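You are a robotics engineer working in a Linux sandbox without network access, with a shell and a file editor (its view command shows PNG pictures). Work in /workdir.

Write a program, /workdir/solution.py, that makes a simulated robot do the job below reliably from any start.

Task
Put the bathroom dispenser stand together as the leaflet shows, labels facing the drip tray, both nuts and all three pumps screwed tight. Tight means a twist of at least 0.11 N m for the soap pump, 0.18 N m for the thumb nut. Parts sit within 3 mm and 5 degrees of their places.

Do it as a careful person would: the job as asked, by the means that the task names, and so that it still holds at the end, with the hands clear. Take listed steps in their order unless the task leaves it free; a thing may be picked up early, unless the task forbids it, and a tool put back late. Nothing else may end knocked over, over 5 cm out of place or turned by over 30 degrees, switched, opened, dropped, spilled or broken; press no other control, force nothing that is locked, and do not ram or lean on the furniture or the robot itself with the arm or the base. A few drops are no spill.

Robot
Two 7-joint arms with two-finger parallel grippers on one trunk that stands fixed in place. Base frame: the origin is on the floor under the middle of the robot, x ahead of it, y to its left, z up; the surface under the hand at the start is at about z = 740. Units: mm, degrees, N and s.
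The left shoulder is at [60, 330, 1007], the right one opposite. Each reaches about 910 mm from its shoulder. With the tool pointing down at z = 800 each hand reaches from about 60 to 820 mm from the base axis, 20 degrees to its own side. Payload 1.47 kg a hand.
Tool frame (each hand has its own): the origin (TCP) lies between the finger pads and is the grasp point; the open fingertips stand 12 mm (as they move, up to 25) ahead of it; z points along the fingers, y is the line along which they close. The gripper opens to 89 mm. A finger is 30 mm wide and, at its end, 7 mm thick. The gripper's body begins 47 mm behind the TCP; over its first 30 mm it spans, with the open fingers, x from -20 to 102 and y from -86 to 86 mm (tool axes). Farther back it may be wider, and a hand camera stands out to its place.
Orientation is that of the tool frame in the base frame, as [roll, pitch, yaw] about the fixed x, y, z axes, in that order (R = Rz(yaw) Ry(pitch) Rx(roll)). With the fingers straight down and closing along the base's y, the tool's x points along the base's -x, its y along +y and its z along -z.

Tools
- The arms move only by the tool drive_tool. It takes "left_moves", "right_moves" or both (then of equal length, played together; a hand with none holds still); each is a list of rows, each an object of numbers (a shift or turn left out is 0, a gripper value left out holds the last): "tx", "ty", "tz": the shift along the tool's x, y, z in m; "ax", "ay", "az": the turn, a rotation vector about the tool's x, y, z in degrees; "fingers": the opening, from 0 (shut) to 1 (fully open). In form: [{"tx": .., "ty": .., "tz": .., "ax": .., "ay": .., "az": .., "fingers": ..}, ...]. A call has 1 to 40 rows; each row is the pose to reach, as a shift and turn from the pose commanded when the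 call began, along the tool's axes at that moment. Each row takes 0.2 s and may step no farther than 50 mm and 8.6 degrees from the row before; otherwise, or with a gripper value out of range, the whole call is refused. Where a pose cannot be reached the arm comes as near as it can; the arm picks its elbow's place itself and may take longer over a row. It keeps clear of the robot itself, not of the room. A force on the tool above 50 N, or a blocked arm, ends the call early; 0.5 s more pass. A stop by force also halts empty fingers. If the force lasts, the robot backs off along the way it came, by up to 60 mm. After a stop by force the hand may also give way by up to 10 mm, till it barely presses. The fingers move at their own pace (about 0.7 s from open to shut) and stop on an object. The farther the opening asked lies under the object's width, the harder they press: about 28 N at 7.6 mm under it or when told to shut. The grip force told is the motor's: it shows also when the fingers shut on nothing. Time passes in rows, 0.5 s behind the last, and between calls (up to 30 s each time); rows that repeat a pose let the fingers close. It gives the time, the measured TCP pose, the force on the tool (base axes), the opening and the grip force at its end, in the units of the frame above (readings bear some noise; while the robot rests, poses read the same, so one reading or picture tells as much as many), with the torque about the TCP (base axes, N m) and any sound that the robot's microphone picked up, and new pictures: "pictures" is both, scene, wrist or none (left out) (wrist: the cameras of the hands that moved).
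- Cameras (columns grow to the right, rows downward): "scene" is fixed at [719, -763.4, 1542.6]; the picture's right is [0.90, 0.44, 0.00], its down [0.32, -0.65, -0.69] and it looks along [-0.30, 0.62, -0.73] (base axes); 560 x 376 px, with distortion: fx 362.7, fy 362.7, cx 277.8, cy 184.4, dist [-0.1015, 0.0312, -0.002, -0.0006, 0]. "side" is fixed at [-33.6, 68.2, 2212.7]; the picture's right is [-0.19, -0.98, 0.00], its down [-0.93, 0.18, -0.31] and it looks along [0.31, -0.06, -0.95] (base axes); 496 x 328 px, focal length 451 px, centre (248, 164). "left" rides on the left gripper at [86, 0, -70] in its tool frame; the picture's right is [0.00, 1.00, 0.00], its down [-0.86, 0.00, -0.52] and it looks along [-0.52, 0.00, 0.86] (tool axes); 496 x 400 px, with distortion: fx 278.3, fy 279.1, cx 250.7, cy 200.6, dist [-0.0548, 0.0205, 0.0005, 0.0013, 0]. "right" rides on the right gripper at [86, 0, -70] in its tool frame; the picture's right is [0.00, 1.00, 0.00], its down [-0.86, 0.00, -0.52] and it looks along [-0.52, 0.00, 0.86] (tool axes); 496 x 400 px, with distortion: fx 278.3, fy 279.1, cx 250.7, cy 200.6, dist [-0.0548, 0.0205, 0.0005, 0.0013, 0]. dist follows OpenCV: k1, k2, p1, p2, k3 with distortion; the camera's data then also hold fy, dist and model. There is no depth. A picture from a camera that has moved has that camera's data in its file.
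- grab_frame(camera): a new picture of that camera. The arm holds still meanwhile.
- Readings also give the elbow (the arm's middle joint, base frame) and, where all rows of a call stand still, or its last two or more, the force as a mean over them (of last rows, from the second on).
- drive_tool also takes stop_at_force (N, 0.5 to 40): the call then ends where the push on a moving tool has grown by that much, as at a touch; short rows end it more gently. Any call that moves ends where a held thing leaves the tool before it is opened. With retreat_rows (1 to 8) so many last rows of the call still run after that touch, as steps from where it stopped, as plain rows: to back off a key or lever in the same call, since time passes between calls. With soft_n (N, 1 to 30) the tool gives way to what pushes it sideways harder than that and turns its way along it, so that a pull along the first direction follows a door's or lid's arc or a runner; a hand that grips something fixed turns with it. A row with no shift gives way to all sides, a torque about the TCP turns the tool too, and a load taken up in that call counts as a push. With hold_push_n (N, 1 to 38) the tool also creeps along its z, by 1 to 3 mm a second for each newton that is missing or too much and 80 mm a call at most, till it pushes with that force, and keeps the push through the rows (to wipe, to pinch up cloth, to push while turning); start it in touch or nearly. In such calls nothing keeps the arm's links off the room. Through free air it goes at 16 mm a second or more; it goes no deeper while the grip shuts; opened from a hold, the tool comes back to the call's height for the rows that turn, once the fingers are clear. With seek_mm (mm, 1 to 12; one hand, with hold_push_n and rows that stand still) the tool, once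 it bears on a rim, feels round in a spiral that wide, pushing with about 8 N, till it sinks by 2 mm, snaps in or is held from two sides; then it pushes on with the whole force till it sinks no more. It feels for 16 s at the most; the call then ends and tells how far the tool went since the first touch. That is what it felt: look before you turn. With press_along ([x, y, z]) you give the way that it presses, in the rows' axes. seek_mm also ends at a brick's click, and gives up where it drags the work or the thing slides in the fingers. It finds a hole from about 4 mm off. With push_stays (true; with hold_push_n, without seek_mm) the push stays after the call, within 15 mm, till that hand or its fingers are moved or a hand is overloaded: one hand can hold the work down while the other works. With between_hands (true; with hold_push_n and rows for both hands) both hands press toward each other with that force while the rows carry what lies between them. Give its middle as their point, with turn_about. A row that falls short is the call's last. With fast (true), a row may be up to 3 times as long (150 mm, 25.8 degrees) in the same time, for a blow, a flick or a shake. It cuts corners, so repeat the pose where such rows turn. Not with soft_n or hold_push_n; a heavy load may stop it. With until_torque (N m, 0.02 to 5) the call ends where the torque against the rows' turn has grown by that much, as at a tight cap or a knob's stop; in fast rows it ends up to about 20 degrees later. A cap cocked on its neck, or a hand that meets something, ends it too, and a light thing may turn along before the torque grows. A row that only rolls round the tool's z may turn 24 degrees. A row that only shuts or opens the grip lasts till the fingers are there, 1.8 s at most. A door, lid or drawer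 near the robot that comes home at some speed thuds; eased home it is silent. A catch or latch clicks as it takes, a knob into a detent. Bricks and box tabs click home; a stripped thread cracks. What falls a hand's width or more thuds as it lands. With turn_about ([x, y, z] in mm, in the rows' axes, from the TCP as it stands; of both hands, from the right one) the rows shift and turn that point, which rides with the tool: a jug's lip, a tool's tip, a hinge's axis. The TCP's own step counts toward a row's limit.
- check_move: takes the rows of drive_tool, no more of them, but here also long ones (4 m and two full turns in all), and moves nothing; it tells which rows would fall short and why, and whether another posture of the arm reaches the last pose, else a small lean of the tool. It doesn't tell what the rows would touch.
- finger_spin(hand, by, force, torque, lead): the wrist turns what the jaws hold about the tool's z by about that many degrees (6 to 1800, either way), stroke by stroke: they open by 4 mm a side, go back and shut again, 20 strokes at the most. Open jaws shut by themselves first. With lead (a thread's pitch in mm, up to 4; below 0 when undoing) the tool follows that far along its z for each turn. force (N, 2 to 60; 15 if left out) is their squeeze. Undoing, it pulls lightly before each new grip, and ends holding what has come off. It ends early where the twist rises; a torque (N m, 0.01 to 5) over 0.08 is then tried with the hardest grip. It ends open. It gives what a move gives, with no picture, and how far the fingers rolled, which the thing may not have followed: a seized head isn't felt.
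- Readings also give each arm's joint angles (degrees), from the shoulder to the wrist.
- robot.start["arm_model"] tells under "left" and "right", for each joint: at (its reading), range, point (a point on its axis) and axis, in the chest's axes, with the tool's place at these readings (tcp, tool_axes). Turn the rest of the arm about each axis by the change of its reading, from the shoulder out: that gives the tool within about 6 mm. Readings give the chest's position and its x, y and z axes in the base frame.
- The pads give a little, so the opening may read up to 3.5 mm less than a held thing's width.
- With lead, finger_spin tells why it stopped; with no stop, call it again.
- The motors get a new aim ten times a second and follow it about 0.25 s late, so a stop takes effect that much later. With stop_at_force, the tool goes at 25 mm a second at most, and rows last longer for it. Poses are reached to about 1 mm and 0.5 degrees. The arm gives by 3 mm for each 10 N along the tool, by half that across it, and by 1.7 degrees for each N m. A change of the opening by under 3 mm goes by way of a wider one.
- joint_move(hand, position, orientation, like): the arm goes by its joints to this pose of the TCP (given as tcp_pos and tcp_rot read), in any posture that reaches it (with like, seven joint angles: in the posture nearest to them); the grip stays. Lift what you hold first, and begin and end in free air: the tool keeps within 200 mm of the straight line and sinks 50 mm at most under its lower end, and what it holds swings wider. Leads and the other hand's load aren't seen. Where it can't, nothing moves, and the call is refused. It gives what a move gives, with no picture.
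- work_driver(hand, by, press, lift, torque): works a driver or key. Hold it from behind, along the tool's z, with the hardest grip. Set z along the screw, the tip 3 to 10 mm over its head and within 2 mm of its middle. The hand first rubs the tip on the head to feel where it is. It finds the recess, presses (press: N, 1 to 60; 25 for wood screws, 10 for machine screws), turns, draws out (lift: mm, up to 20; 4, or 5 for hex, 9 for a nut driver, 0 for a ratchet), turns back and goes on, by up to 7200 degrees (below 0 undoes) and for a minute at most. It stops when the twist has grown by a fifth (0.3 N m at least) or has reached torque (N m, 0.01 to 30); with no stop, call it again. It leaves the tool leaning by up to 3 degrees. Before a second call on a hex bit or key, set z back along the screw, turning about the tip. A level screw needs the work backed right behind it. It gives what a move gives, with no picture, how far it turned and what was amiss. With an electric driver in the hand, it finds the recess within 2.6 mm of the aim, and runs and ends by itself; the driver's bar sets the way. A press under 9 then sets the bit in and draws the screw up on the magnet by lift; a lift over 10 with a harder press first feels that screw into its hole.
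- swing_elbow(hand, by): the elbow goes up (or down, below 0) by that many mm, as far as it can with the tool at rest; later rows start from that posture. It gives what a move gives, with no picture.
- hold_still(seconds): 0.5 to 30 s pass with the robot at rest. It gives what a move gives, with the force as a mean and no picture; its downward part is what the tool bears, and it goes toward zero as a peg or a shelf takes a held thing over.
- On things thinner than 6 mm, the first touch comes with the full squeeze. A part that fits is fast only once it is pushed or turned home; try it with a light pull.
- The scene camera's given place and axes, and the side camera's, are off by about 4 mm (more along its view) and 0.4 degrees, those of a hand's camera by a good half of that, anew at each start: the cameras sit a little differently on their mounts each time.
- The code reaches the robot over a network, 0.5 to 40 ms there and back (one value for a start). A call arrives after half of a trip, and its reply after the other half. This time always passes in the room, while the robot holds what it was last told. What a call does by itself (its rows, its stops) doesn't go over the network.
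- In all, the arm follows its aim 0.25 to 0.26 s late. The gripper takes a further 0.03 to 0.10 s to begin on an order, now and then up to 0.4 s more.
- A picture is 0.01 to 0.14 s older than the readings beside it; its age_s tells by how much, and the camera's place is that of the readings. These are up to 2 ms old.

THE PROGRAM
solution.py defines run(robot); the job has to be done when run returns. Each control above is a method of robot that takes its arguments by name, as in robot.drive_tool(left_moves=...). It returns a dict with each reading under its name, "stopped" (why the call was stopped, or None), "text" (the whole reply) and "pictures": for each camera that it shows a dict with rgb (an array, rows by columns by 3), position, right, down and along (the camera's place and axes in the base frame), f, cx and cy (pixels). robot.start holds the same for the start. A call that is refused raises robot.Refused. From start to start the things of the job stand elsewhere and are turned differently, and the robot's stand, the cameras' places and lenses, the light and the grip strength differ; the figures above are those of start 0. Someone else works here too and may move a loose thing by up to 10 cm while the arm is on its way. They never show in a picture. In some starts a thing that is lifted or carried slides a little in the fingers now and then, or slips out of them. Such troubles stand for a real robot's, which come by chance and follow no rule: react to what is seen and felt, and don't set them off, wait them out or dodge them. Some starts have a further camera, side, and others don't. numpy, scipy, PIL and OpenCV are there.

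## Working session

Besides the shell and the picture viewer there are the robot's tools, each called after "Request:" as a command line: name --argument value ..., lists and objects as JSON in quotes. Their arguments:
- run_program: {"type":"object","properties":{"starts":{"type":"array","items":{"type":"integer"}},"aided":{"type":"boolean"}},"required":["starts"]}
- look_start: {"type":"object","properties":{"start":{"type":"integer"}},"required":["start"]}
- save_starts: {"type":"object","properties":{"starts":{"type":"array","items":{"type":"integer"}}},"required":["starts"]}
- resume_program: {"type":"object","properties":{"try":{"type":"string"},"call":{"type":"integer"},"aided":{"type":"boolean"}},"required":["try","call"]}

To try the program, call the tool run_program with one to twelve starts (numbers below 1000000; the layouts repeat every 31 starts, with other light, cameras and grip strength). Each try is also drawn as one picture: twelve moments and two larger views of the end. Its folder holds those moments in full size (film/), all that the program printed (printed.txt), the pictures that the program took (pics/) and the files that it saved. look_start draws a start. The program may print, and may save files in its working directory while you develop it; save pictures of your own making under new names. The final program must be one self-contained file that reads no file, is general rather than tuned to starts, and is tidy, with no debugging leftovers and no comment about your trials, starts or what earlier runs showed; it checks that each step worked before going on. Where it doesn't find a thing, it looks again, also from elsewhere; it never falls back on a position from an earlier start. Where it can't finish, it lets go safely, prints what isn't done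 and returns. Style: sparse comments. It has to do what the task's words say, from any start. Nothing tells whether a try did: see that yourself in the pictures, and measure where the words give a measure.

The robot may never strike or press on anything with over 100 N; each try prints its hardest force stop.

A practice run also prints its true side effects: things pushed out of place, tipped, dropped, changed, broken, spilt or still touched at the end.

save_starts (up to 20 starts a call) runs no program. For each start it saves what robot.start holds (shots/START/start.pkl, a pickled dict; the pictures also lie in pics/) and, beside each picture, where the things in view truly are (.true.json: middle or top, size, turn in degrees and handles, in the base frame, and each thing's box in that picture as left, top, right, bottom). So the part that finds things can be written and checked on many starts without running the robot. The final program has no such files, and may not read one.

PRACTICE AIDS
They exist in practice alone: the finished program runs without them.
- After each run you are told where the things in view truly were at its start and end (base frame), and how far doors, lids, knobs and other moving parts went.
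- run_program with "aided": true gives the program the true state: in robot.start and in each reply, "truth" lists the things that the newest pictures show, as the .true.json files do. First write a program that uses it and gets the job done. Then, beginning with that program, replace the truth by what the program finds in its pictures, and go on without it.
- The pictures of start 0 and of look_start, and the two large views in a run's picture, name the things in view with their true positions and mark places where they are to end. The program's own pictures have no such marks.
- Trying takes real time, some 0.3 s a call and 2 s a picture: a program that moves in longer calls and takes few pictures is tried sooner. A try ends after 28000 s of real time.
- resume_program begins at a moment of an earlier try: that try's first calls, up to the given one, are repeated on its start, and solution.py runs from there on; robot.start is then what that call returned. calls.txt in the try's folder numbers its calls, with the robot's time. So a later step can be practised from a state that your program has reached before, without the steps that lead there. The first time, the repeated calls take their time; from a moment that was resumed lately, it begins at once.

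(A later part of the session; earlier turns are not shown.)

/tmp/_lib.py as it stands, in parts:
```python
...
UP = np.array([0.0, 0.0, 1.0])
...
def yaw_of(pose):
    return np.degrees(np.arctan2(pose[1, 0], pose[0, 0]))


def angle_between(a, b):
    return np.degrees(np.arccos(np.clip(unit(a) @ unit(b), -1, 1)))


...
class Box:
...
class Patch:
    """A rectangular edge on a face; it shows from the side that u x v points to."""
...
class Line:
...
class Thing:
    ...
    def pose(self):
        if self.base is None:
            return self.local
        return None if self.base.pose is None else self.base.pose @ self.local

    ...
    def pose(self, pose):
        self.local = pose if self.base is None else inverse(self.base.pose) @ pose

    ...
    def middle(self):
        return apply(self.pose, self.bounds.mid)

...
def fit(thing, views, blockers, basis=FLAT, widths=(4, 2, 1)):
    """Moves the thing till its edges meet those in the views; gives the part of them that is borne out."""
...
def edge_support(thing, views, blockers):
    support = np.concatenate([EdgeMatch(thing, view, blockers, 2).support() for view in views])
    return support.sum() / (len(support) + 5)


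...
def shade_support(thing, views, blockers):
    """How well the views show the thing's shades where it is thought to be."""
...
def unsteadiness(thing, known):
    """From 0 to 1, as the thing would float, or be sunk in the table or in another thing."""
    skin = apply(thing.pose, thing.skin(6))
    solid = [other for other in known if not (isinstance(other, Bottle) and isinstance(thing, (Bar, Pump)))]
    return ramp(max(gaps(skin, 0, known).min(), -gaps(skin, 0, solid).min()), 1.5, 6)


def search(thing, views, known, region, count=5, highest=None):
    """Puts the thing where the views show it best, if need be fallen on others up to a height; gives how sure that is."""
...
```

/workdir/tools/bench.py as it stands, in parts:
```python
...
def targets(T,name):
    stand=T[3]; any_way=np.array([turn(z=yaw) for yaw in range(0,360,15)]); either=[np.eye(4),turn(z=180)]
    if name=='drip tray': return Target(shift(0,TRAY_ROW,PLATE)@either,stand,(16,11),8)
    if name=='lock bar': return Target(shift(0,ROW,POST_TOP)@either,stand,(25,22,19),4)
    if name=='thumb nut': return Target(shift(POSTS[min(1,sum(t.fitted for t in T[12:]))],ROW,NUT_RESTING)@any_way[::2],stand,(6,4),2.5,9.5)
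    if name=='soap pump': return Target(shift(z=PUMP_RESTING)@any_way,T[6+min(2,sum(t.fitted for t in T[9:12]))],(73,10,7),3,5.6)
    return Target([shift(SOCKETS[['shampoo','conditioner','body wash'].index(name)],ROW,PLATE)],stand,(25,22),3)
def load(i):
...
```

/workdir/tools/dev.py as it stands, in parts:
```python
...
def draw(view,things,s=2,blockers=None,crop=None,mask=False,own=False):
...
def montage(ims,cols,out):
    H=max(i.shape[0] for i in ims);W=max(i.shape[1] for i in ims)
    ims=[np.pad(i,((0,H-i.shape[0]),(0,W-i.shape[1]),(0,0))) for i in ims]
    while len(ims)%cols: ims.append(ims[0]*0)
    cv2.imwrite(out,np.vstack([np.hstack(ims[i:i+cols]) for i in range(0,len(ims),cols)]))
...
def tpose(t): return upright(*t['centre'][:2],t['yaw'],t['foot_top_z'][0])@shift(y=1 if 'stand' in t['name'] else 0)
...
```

View /workdir/view/show.png

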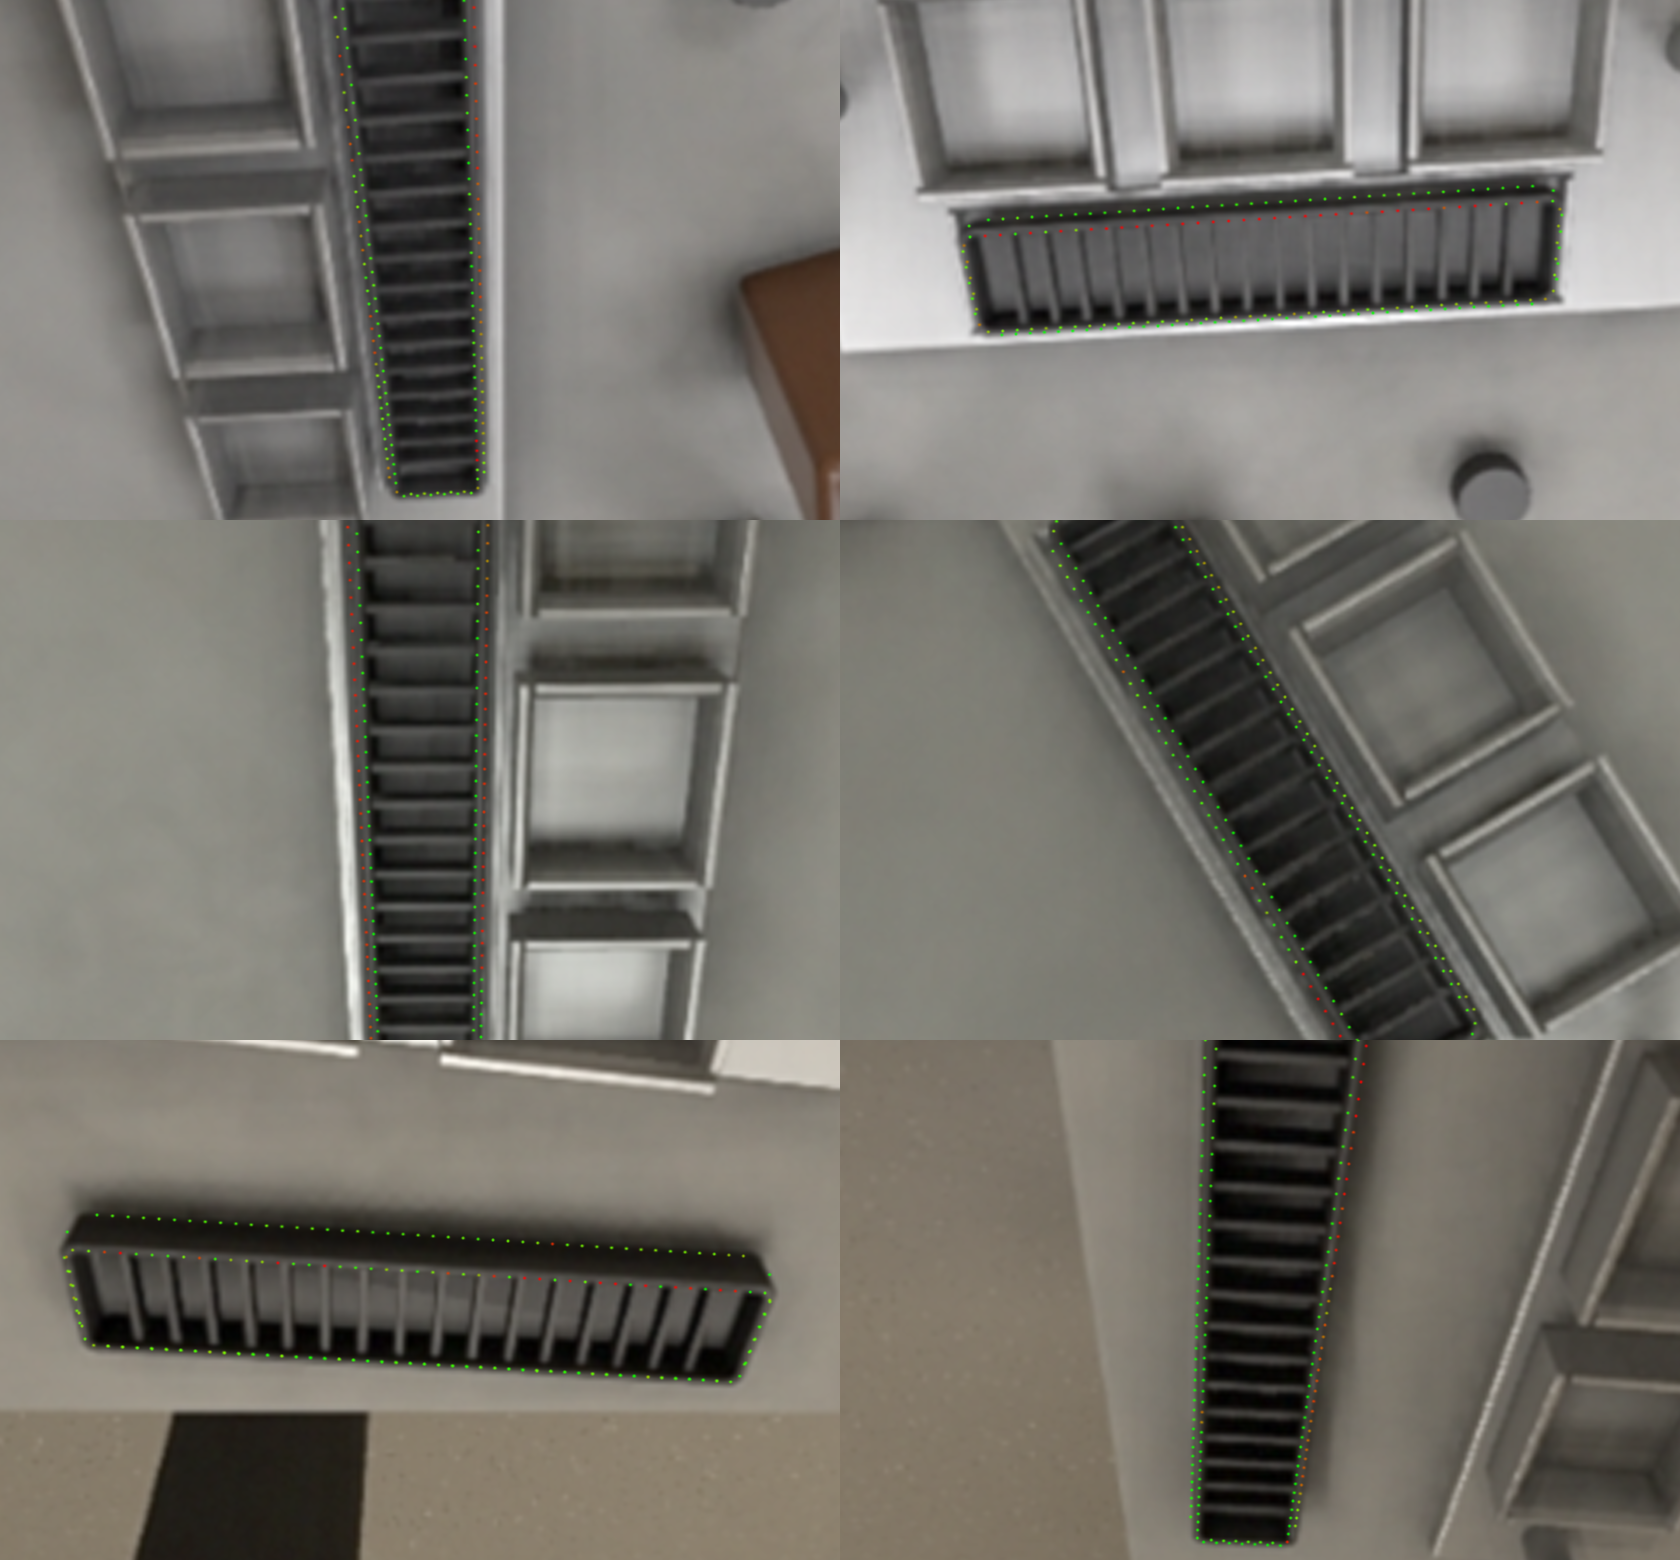

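```bash
cd /workdir; cat > /tmp/t2.py <<'EOF'
import sys; sys.argv=['x']; __name__='m'
exec(open('/workdir/tools/bench.py').read())
cs=[load(i) for i in (21,22,23,24)]
for c,thing,views,K,tr,T,region in cs:
    thing.pose=tpose(tr[0]); fit(thing,views,K); print(thing.pose[:3,3],yaw_of(thing.pose),tr[0]['centre'],tr[0]['size'])
def ev(solids,marks):
    out=[]
    for c,thing,views,K,tr,T,region in cs:
        thing.solids,thing.marks=solids,marks; out.append(edge_support(thing,views,K))
    return np.mean(out)
for fil in (0.1,1,2.5):
  print('fillet',fil)
  for hy in (16,16.5,17,17.5): print(hy,[round(ev([Box(hx,hy,(0,h),tone=-1,fillet=fil)],[]),2) for hx in (89,90) for h in (15,16,17)])
box=[Box(90,17,(0,16),tone=-1,fillet=.1,edges=False)]
print('patch')
for hy in (13.5,14,14.5,15,15.5): print(hy,[round(ev(box,[Patch((0,0,z),(87.5,0,0),(0,hy,0),-1)]),2) for z in (14,15,16,17)])
print('ribs')
for z in (8,10,12,13,14,15,16):
    print(z,[round(ev(box,[Line((x+s*w,-12,z),(x+s*w,12,z),(s,0,0),1) for x in np.arange(-7,8)*p for s in(-1,1)]),2) for p in (10.8,11,11.125,11.25) for w in (.8,1.2)])
EOF
python3 /tmp/t2.py
```

```text
[ 430.05 -134.    740.  ] -93.70839475864432 [430.0, -134.0, 748.0] [180.0, 34.0, 16.0]
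[ 429.72 -133.93  740.  ] -93.79156924444942 [430.0, -134.0, 748.0] [180.0, 34.0, 16.0]
[ 469.87 -122.63  740.  ] -93.22080603545882 [470.0, -122.0, 748.0] [180.0, 34.0, 16.0]
[ 469.34 -122.2   740.  ] -93.28646121037828 [470.0, -122.0, 748.0] [180.0, 34.0, 16.0]
fillet 0.1
16 [np.float64(0.72), np.float64(0.66), np.float64(0.58), np.float64(0.7), np.float64(0.62), np.float64(0.53)]
16.5 [np.float64(0.64), np.float64(0.58), np.float64(0.51), np.float64(0.62), np.float64(0.54), np.float64(0.46)]
17 [np.float64(0.54), np.float64(0.48), np.float64(0.43), np.float64(0.51), np.float64(0.44), np.float64(0.38)]
17.5 [np.float64(0.43), np.float64(0.38), np.float64(0.35), np.float64(0.41), np.float64(0.34), np.float64(0.3)]
fillet 1
16 [np.float64(0.73), np.float64(0.7), np.float64(0.63), np.float64(0.74), np.float64(0.69), np.float64(0.6)]
16.5 [np.float64(0.69), np.float64(0.64), np.float64(0.57), np.float64(0.69), np.float64(0.62), np.float64(0.53)]
17 [np.float64(0.59), np.float64(0.54), np.float64(0.49), np.float64(0.59), np.float64(0.52), np.float64(0.45)]
17.5 [np.float64(0.48), np.float64(0.43), np.float64(0.4), np.float64(0.47), np.float64(0.41), np.float64(0.35)]
fillet 2.5
16 [np.float64(0.68), np.float64(0.7), np.float64(0.67), np.float64(0.71), np.float64(0.73), np.float64(0.68)]
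16.5 [np.float64(0.7), np.float64(0.69), np.float64(0.64), np.float64(0.72), np.float64(0.71), np.float64(0.64)]
17 [np.float64(0.65), np.float64(0.61), np.float64(0.56), np.float64(0.67), np.float64(0.63), np.float64(0.56)]
17.5 [np.float64(0.55), np.float64(0.5), np.float64(0.46), np.float64(0.57), np.float64(0.52), np.float64(0.45)]
patch
13.5 [np.float64(0.0), np.float64(0.0), np.float64(0.47), np.float64(0.52)]
14 [np.float64(0.0), np.float64(0.0), np.float64(0.61), np.float64(0.63)]
14.5 [np.float64(0.0), np.float64(0.0), np.float64(0.68), np.float64(0.68)]
15 [np.float64(0.0), np.float64(0.0), np.float64(0.65), np.float64(0.62)]
15.5 [np.float64(0.0), np.float64(0.0), np.float64(0.55), np.float64(0.5)]
ribs
8 [np.float64(0.0), np.float64(0.0), np.float64(0.0), np.float64(0.0), np.float64(0.0), np.float64(0.0), np.float64(0.0), np.float64(0.0)]
10 [np.float64(0.0), np.float64(0.0), np.float64(0.0), np.float64(0.0), np.float64(0.0), np.float64(0.0), np.float64(0.0), np.float64(0.0)]
12 [np.float64(0.0), np.float64(0.0), np.float64(0.0), np.float64(0.0), np.float64(0.0), np.float64(0.0), np.float64(0.0), np.float64(0.0)]
13 [np.float64(0.0), np.float64(0.0), np.float64(0.0), np.float64(0.0), np.float64(0.0), np.float64(0.0), np.float64(0.0), np.float64(0.0)]
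14 [np.float64(0.0), np.float64(0.0), np.float64(0.0), np.float64(0.0), np.float64(0.0), np.float64(0.0), np.float64(0.0), np.float64(0.0)]
15 [np.float64(0.0), np.float64(0.0), np.float64(0.0), np.float64(0.0), np.float64(0.0), np.float64(0.0), np.float64(0.0), np.float64(0.0)]
16 [np.float64(0.33), np.float64(0.33), np.float64(0.3), np.float64(0.31), np.float64(0.29), np.float64(0.3), np.float64(0.29), np.float64(0.29)]
```

```bash
cd /workdir; cat > /tmp/t2.py <<'EOF'
import sys; sys.argv=['x']; __name__='m'
exec(open('/workdir/tools/bench.py').read())
cs=[load(i) for i in (21,22,23,24)]
for c,thing,views,K,tr,T,region in cs:
    thing.pose=tpose(tr[0]); fit(thing,views,K)
def ev(solids,marks):
    out=[]
    for c,thing,views,K,tr,T,region in cs:
        thing.solids,thing.marks=solids,marks; out.append(edge_support(thing,views,K))
    return float(np.round(np.mean(out),2))
for fil in (0.1,1):
  for hy in (15.5,16,16.5): print(fil,hy,[ev([Box(89.5,hy,(l,h),tone=-1,fillet=fil)],[]) for l in (0,1,2) for h in (14.5,15,15.5,16)])
box=[Box(90,17,(0,3),tone=-1,fillet=.1,edges=False)]
print('ribs')
for z in (8,10,11,12,13,14,15,16):
    print(z,[ev(box,[Line((x+s*w,-10,z),(x+s*w,10,z),(s,0,0),1) for x in np.arange(-7,8)*p for s in(-1,1)]) for p in (10.7,10.85,11,11.125) for w in (.8,1.2)])
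EOF
python3 /tmp/t2.py
```

```text
0.1 15.5 [0.73, 0.74, 0.73, 0.7, 0.71, 0.72, 0.71, 0.68, 0.68, 0.69, 0.67, 0.65]
0.1 16 [0.73, 0.72, 0.69, 0.65, 0.73, 0.71, 0.69, 0.65, 0.71, 0.69, 0.67, 0.63]
0.1 16.5 [0.67, 0.64, 0.6, 0.57, 0.68, 0.66, 0.62, 0.58, 0.68, 0.66, 0.62, 0.58]
1 15.5 [0.7, 0.72, 0.73, 0.72, 0.67, 0.69, 0.7, 0.69, 0.63, 0.65, 0.66, 0.66]
1 16 [0.74, 0.74, 0.73, 0.71, 0.72, 0.72, 0.71, 0.69, 0.69, 0.7, 0.69, 0.66]
1 16.5 [0.71, 0.7, 0.67, 0.64, 0.71, 0.7, 0.68, 0.65, 0.7, 0.69, 0.67, 0.63]
ribs
8 [0.27, 0.25, 0.29, 0.28, 0.32, 0.3, 0.32, 0.31]
10 [0.27, 0.26, 0.32, 0.31, 0.32, 0.32, 0.32, 0.31]
11 [0.29, 0.28, 0.33, 0.33, 0.33, 0.33, 0.31, 0.32]
12 [0.31, 0.3, 0.34, 0.34, 0.33, 0.33, 0.31, 0.31]
13 [0.33, 0.33, 0.35, 0.35, 0.32, 0.33, 0.31, 0.31]
14 [0.34, 0.34, 0.35, 0.35, 0.32, 0.32, 0.3, 0.31]
15 [0.34, 0.34, 0.34, 0.34, 0.31, 0.31, 0.3, 0.3]
16 [0.33, 0.33, 0.32, 0.33, 0.3, 0.31, 0.3, 0.3]
```

```bash
cd /workdir; cat > /tmp/t3.py <<'EOF'
import sys; ids=list(map(int,sys.argv[1:])); sys.argv=['x']; __name__='m'
exec(open('/workdir/tools/bench.py').read())
_s=settle
def settle(t,v,b):
    p0=t.middle; t0=angle_between(t.pose[:3,2],UP); r=_s(t,v,b)
    print(f"   from {p0.round()} t{t0:.0f} -> {t.middle.round()} t{angle_between(t.pose[:3,2],UP):.0f} axis{np.degrees(np.arctan2(t.pose[1,2],t.pose[0,2])):.0f} s{r:.2f} e{edge_support(t,v,b):.2f} sh{shade_support(t,v,b):.2f} u{unsteadiness(t,b):.2f}",[round(float(edge_support(t,[w],b)),2) for w in v]); return r
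ims=[]
for i in ids:
    c,thing,views,K,tr,T,region=load(i); thing.target=targets(T,c['name'])
    print(i,[(u['centre'],u['tilt']) for u in tr]); s=search(thing,views,K,region,highest=thing.highest)
    ims+=([draw(v,[thing],s=2,blockers=K,crop=(np.array(tr[0]['centre']) if tr else thing.middle,200,160)) for v in views]+[np.zeros((9,9,3),np.uint8)]*4)[:4]
montage(ims,4,'/workdir/view/show.png')
EOF
python3 /tmp/t3.py 10 39 42
```

```text
10 [([470.0, 304.0, 758.0], 102)]
   from [481. 302. 751.] t102 -> [475. 304. 770.] t103 axis-62 s0.65 e0.66 sh0.96 u0.00 [0.57, 0.72, 0.65, 0.62]
   from [603. 125. 763.] t102 -> [611. 131. 783.] t95 axis-74 s0.18 e0.27 sh0.44 u0.00 [0.15, 0.28]
   from [591. 143. 786.] t15 -> [591. 150. 788.] t18 axis-167 s0.24 e0.31 sh0.59 u0.95 [0.0, 0.31]
   from [592. 152. 790.] t180 -> [590. 151. 789.] t173 axis-151 s0.24 e0.30 sh0.61 u1.00 [0.3, 0.28]
   from [591. 128. 786.] t15 -> [591. 126. 788.] t9 axis157 s0.21 e0.32 sh0.42 u0.98 [0.32]
   from [474. 299. 764.] t96 -> [471. 306. 757.] t103 axis-62 s0.71 e0.72 sh0.96 u1.00 [0.61, 0.78, 0.72, 0.67]
   from [588. 122. 788.] t132 -> [593. 122. 787.] t128 axis-65 s0.34 e0.42 sh0.65 u0.97 [0.42]
   from [603. 134. 793.] t48 -> [595. 136. 783.] t49 axis109 s0.17 e0.20 sh0.70 u0.00 [0.15, 0.2]
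   from [318. 476. 853.] t72 -> [330. 481. 853.] t73 axis-88 s0.19 e0.29 sh0.43 u1.00 [0.29]
   from [309. 290. 841.] t72 -> [311. 284. 841.] t71 axis-8 s0.07 e0.10 sh0.52 u1.00 [0.16, 0.13, 0.02, 0.01]
39 [([438.0, -67.0, 758.0], 102), ([-719.0, -546.0, 18.0], 102)]
   from [429. -63. 751.] t102 -> [430. -60. 770.] t104 axis-142 s0.63 e0.64 sh0.95 u0.00 [0.48, 0.63, 0.77]
   from [510. -58. 786.] t15 -> [507. -42. 788.] t15 axis-71 s0.19 e0.22 sh0.71 u0.54 [0.15, 0.12, 0.24]
   from [556. -58. 763.] t102 -> [553. -64. 783.] t103 axis-95 s0.30 e0.36 sh0.69 u0.00 [0.27, 0.45, 0.01]
   from [555.  -7. 790.] t180 -> [552.  -8. 786.] t171 axis147 s0.40 e0.44 sh0.82 u1.00 [0.42, 0.41, 0.32]
   from [550. -39. 790.] t180 -> [547. -36. 789.] t172 axis129 s0.41 e0.47 sh0.77 u0.99 [0.37, 0.52, 0.0]
   from [424. -55. 764.] t96 -> [430. -54. 754.] t103 axis-142 s0.68 e0.69 sh0.96 u1.00 [0.53, 0.7, 0.75]
   from [550. -55. 805.] t120 -> [556. -54. 797.] t117 axis-92 s0.27 e0.31 sh0.80 u0.00 [0.32, 0.29, 0.01]
   from [550. -79. 786.] t24 -> [563. -75. 777.] t28 axis-74 s0.22 e0.25 sh0.78 u0.98 [0.23, 0.24, 0.14]
   from [ 532. -133.  781.] t48 -> [ 533. -107.  783.] t43 axis-6 s0.24 e0.29 sh0.69 u0.38 [0.25, 0.26, 0.29]
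   from [ 541. -115.  809.] t168 -> [ 546. -102.  802.] t170 axis-154 s0.31 e0.36 sh0.75 u0.00 [0.29, 0.41, 0.17]
42 [([438.0, 10.0, 758.0], 102), ([-719.0, -546.0, 18.0], 102)]
   from [447.   3. 751.] t102 -> [448.   6. 771.] t103 axis-98 s0.61 e0.62 sh0.96 u0.00 [0.64, 0.51, 0.62, 0.63]
   from [ 490. -185.  790.] t180 -> [ 495. -194.  791.] t174 axis127 s0.21 e0.29 sh0.53 u0.97 [0.0, 0.26, 0.28]
   from [553. -75. 790.] t180 -> [558. -71. 796.] t174 axis76 s0.24 e0.38 sh0.41 u0.97 [0.0, 0.38, 0.0, 0.33]
   from [506. -90. 763.] t102 -> [501. -80. 775.] t109 axis68 s0.23 e0.29 sh0.63 u1.00 [0.34, 0.0, 0.28, 0.2]
   from [ 491. -171.  751.] t102 -> [ 494. -169.  758.] t112 axis60 s0.27 e0.35 sh0.62 u1.00 [0.0, 0.25, 0.36]
   from [439.   9. 764.] t96 -> [439.  10. 759.] t103 axis-98 s0.66 e0.68 sh0.93 u0.43 [0.7, 0.55, 0.67, 0.71]
   from [301.  66. 872.] t96 -> [296.  71. 862.] t99 axis48 s0.12 e0.14 sh0.77 u1.00 [0.16, 0.01, 0.17, 0.12]
   from [301.  81. 872.] t96 -> [282.  82. 868.] t99 axis68 s0.17 e0.19 sh0.86 u1.00 [0.24, 0.01, 0.0, 0.04]
   from [319. 204. 850.] t84 -> [320. 200. 843.] t85 axis-35 s0.16 e0.17 sh0.84 u1.00 [0.0, 0.19]
   from [ 370. -177.  868.] t84 -> [ 359. -167.  861.] t90 axis28 s0.19 e0.23 sh0.68 u1.00 [0.23]
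```

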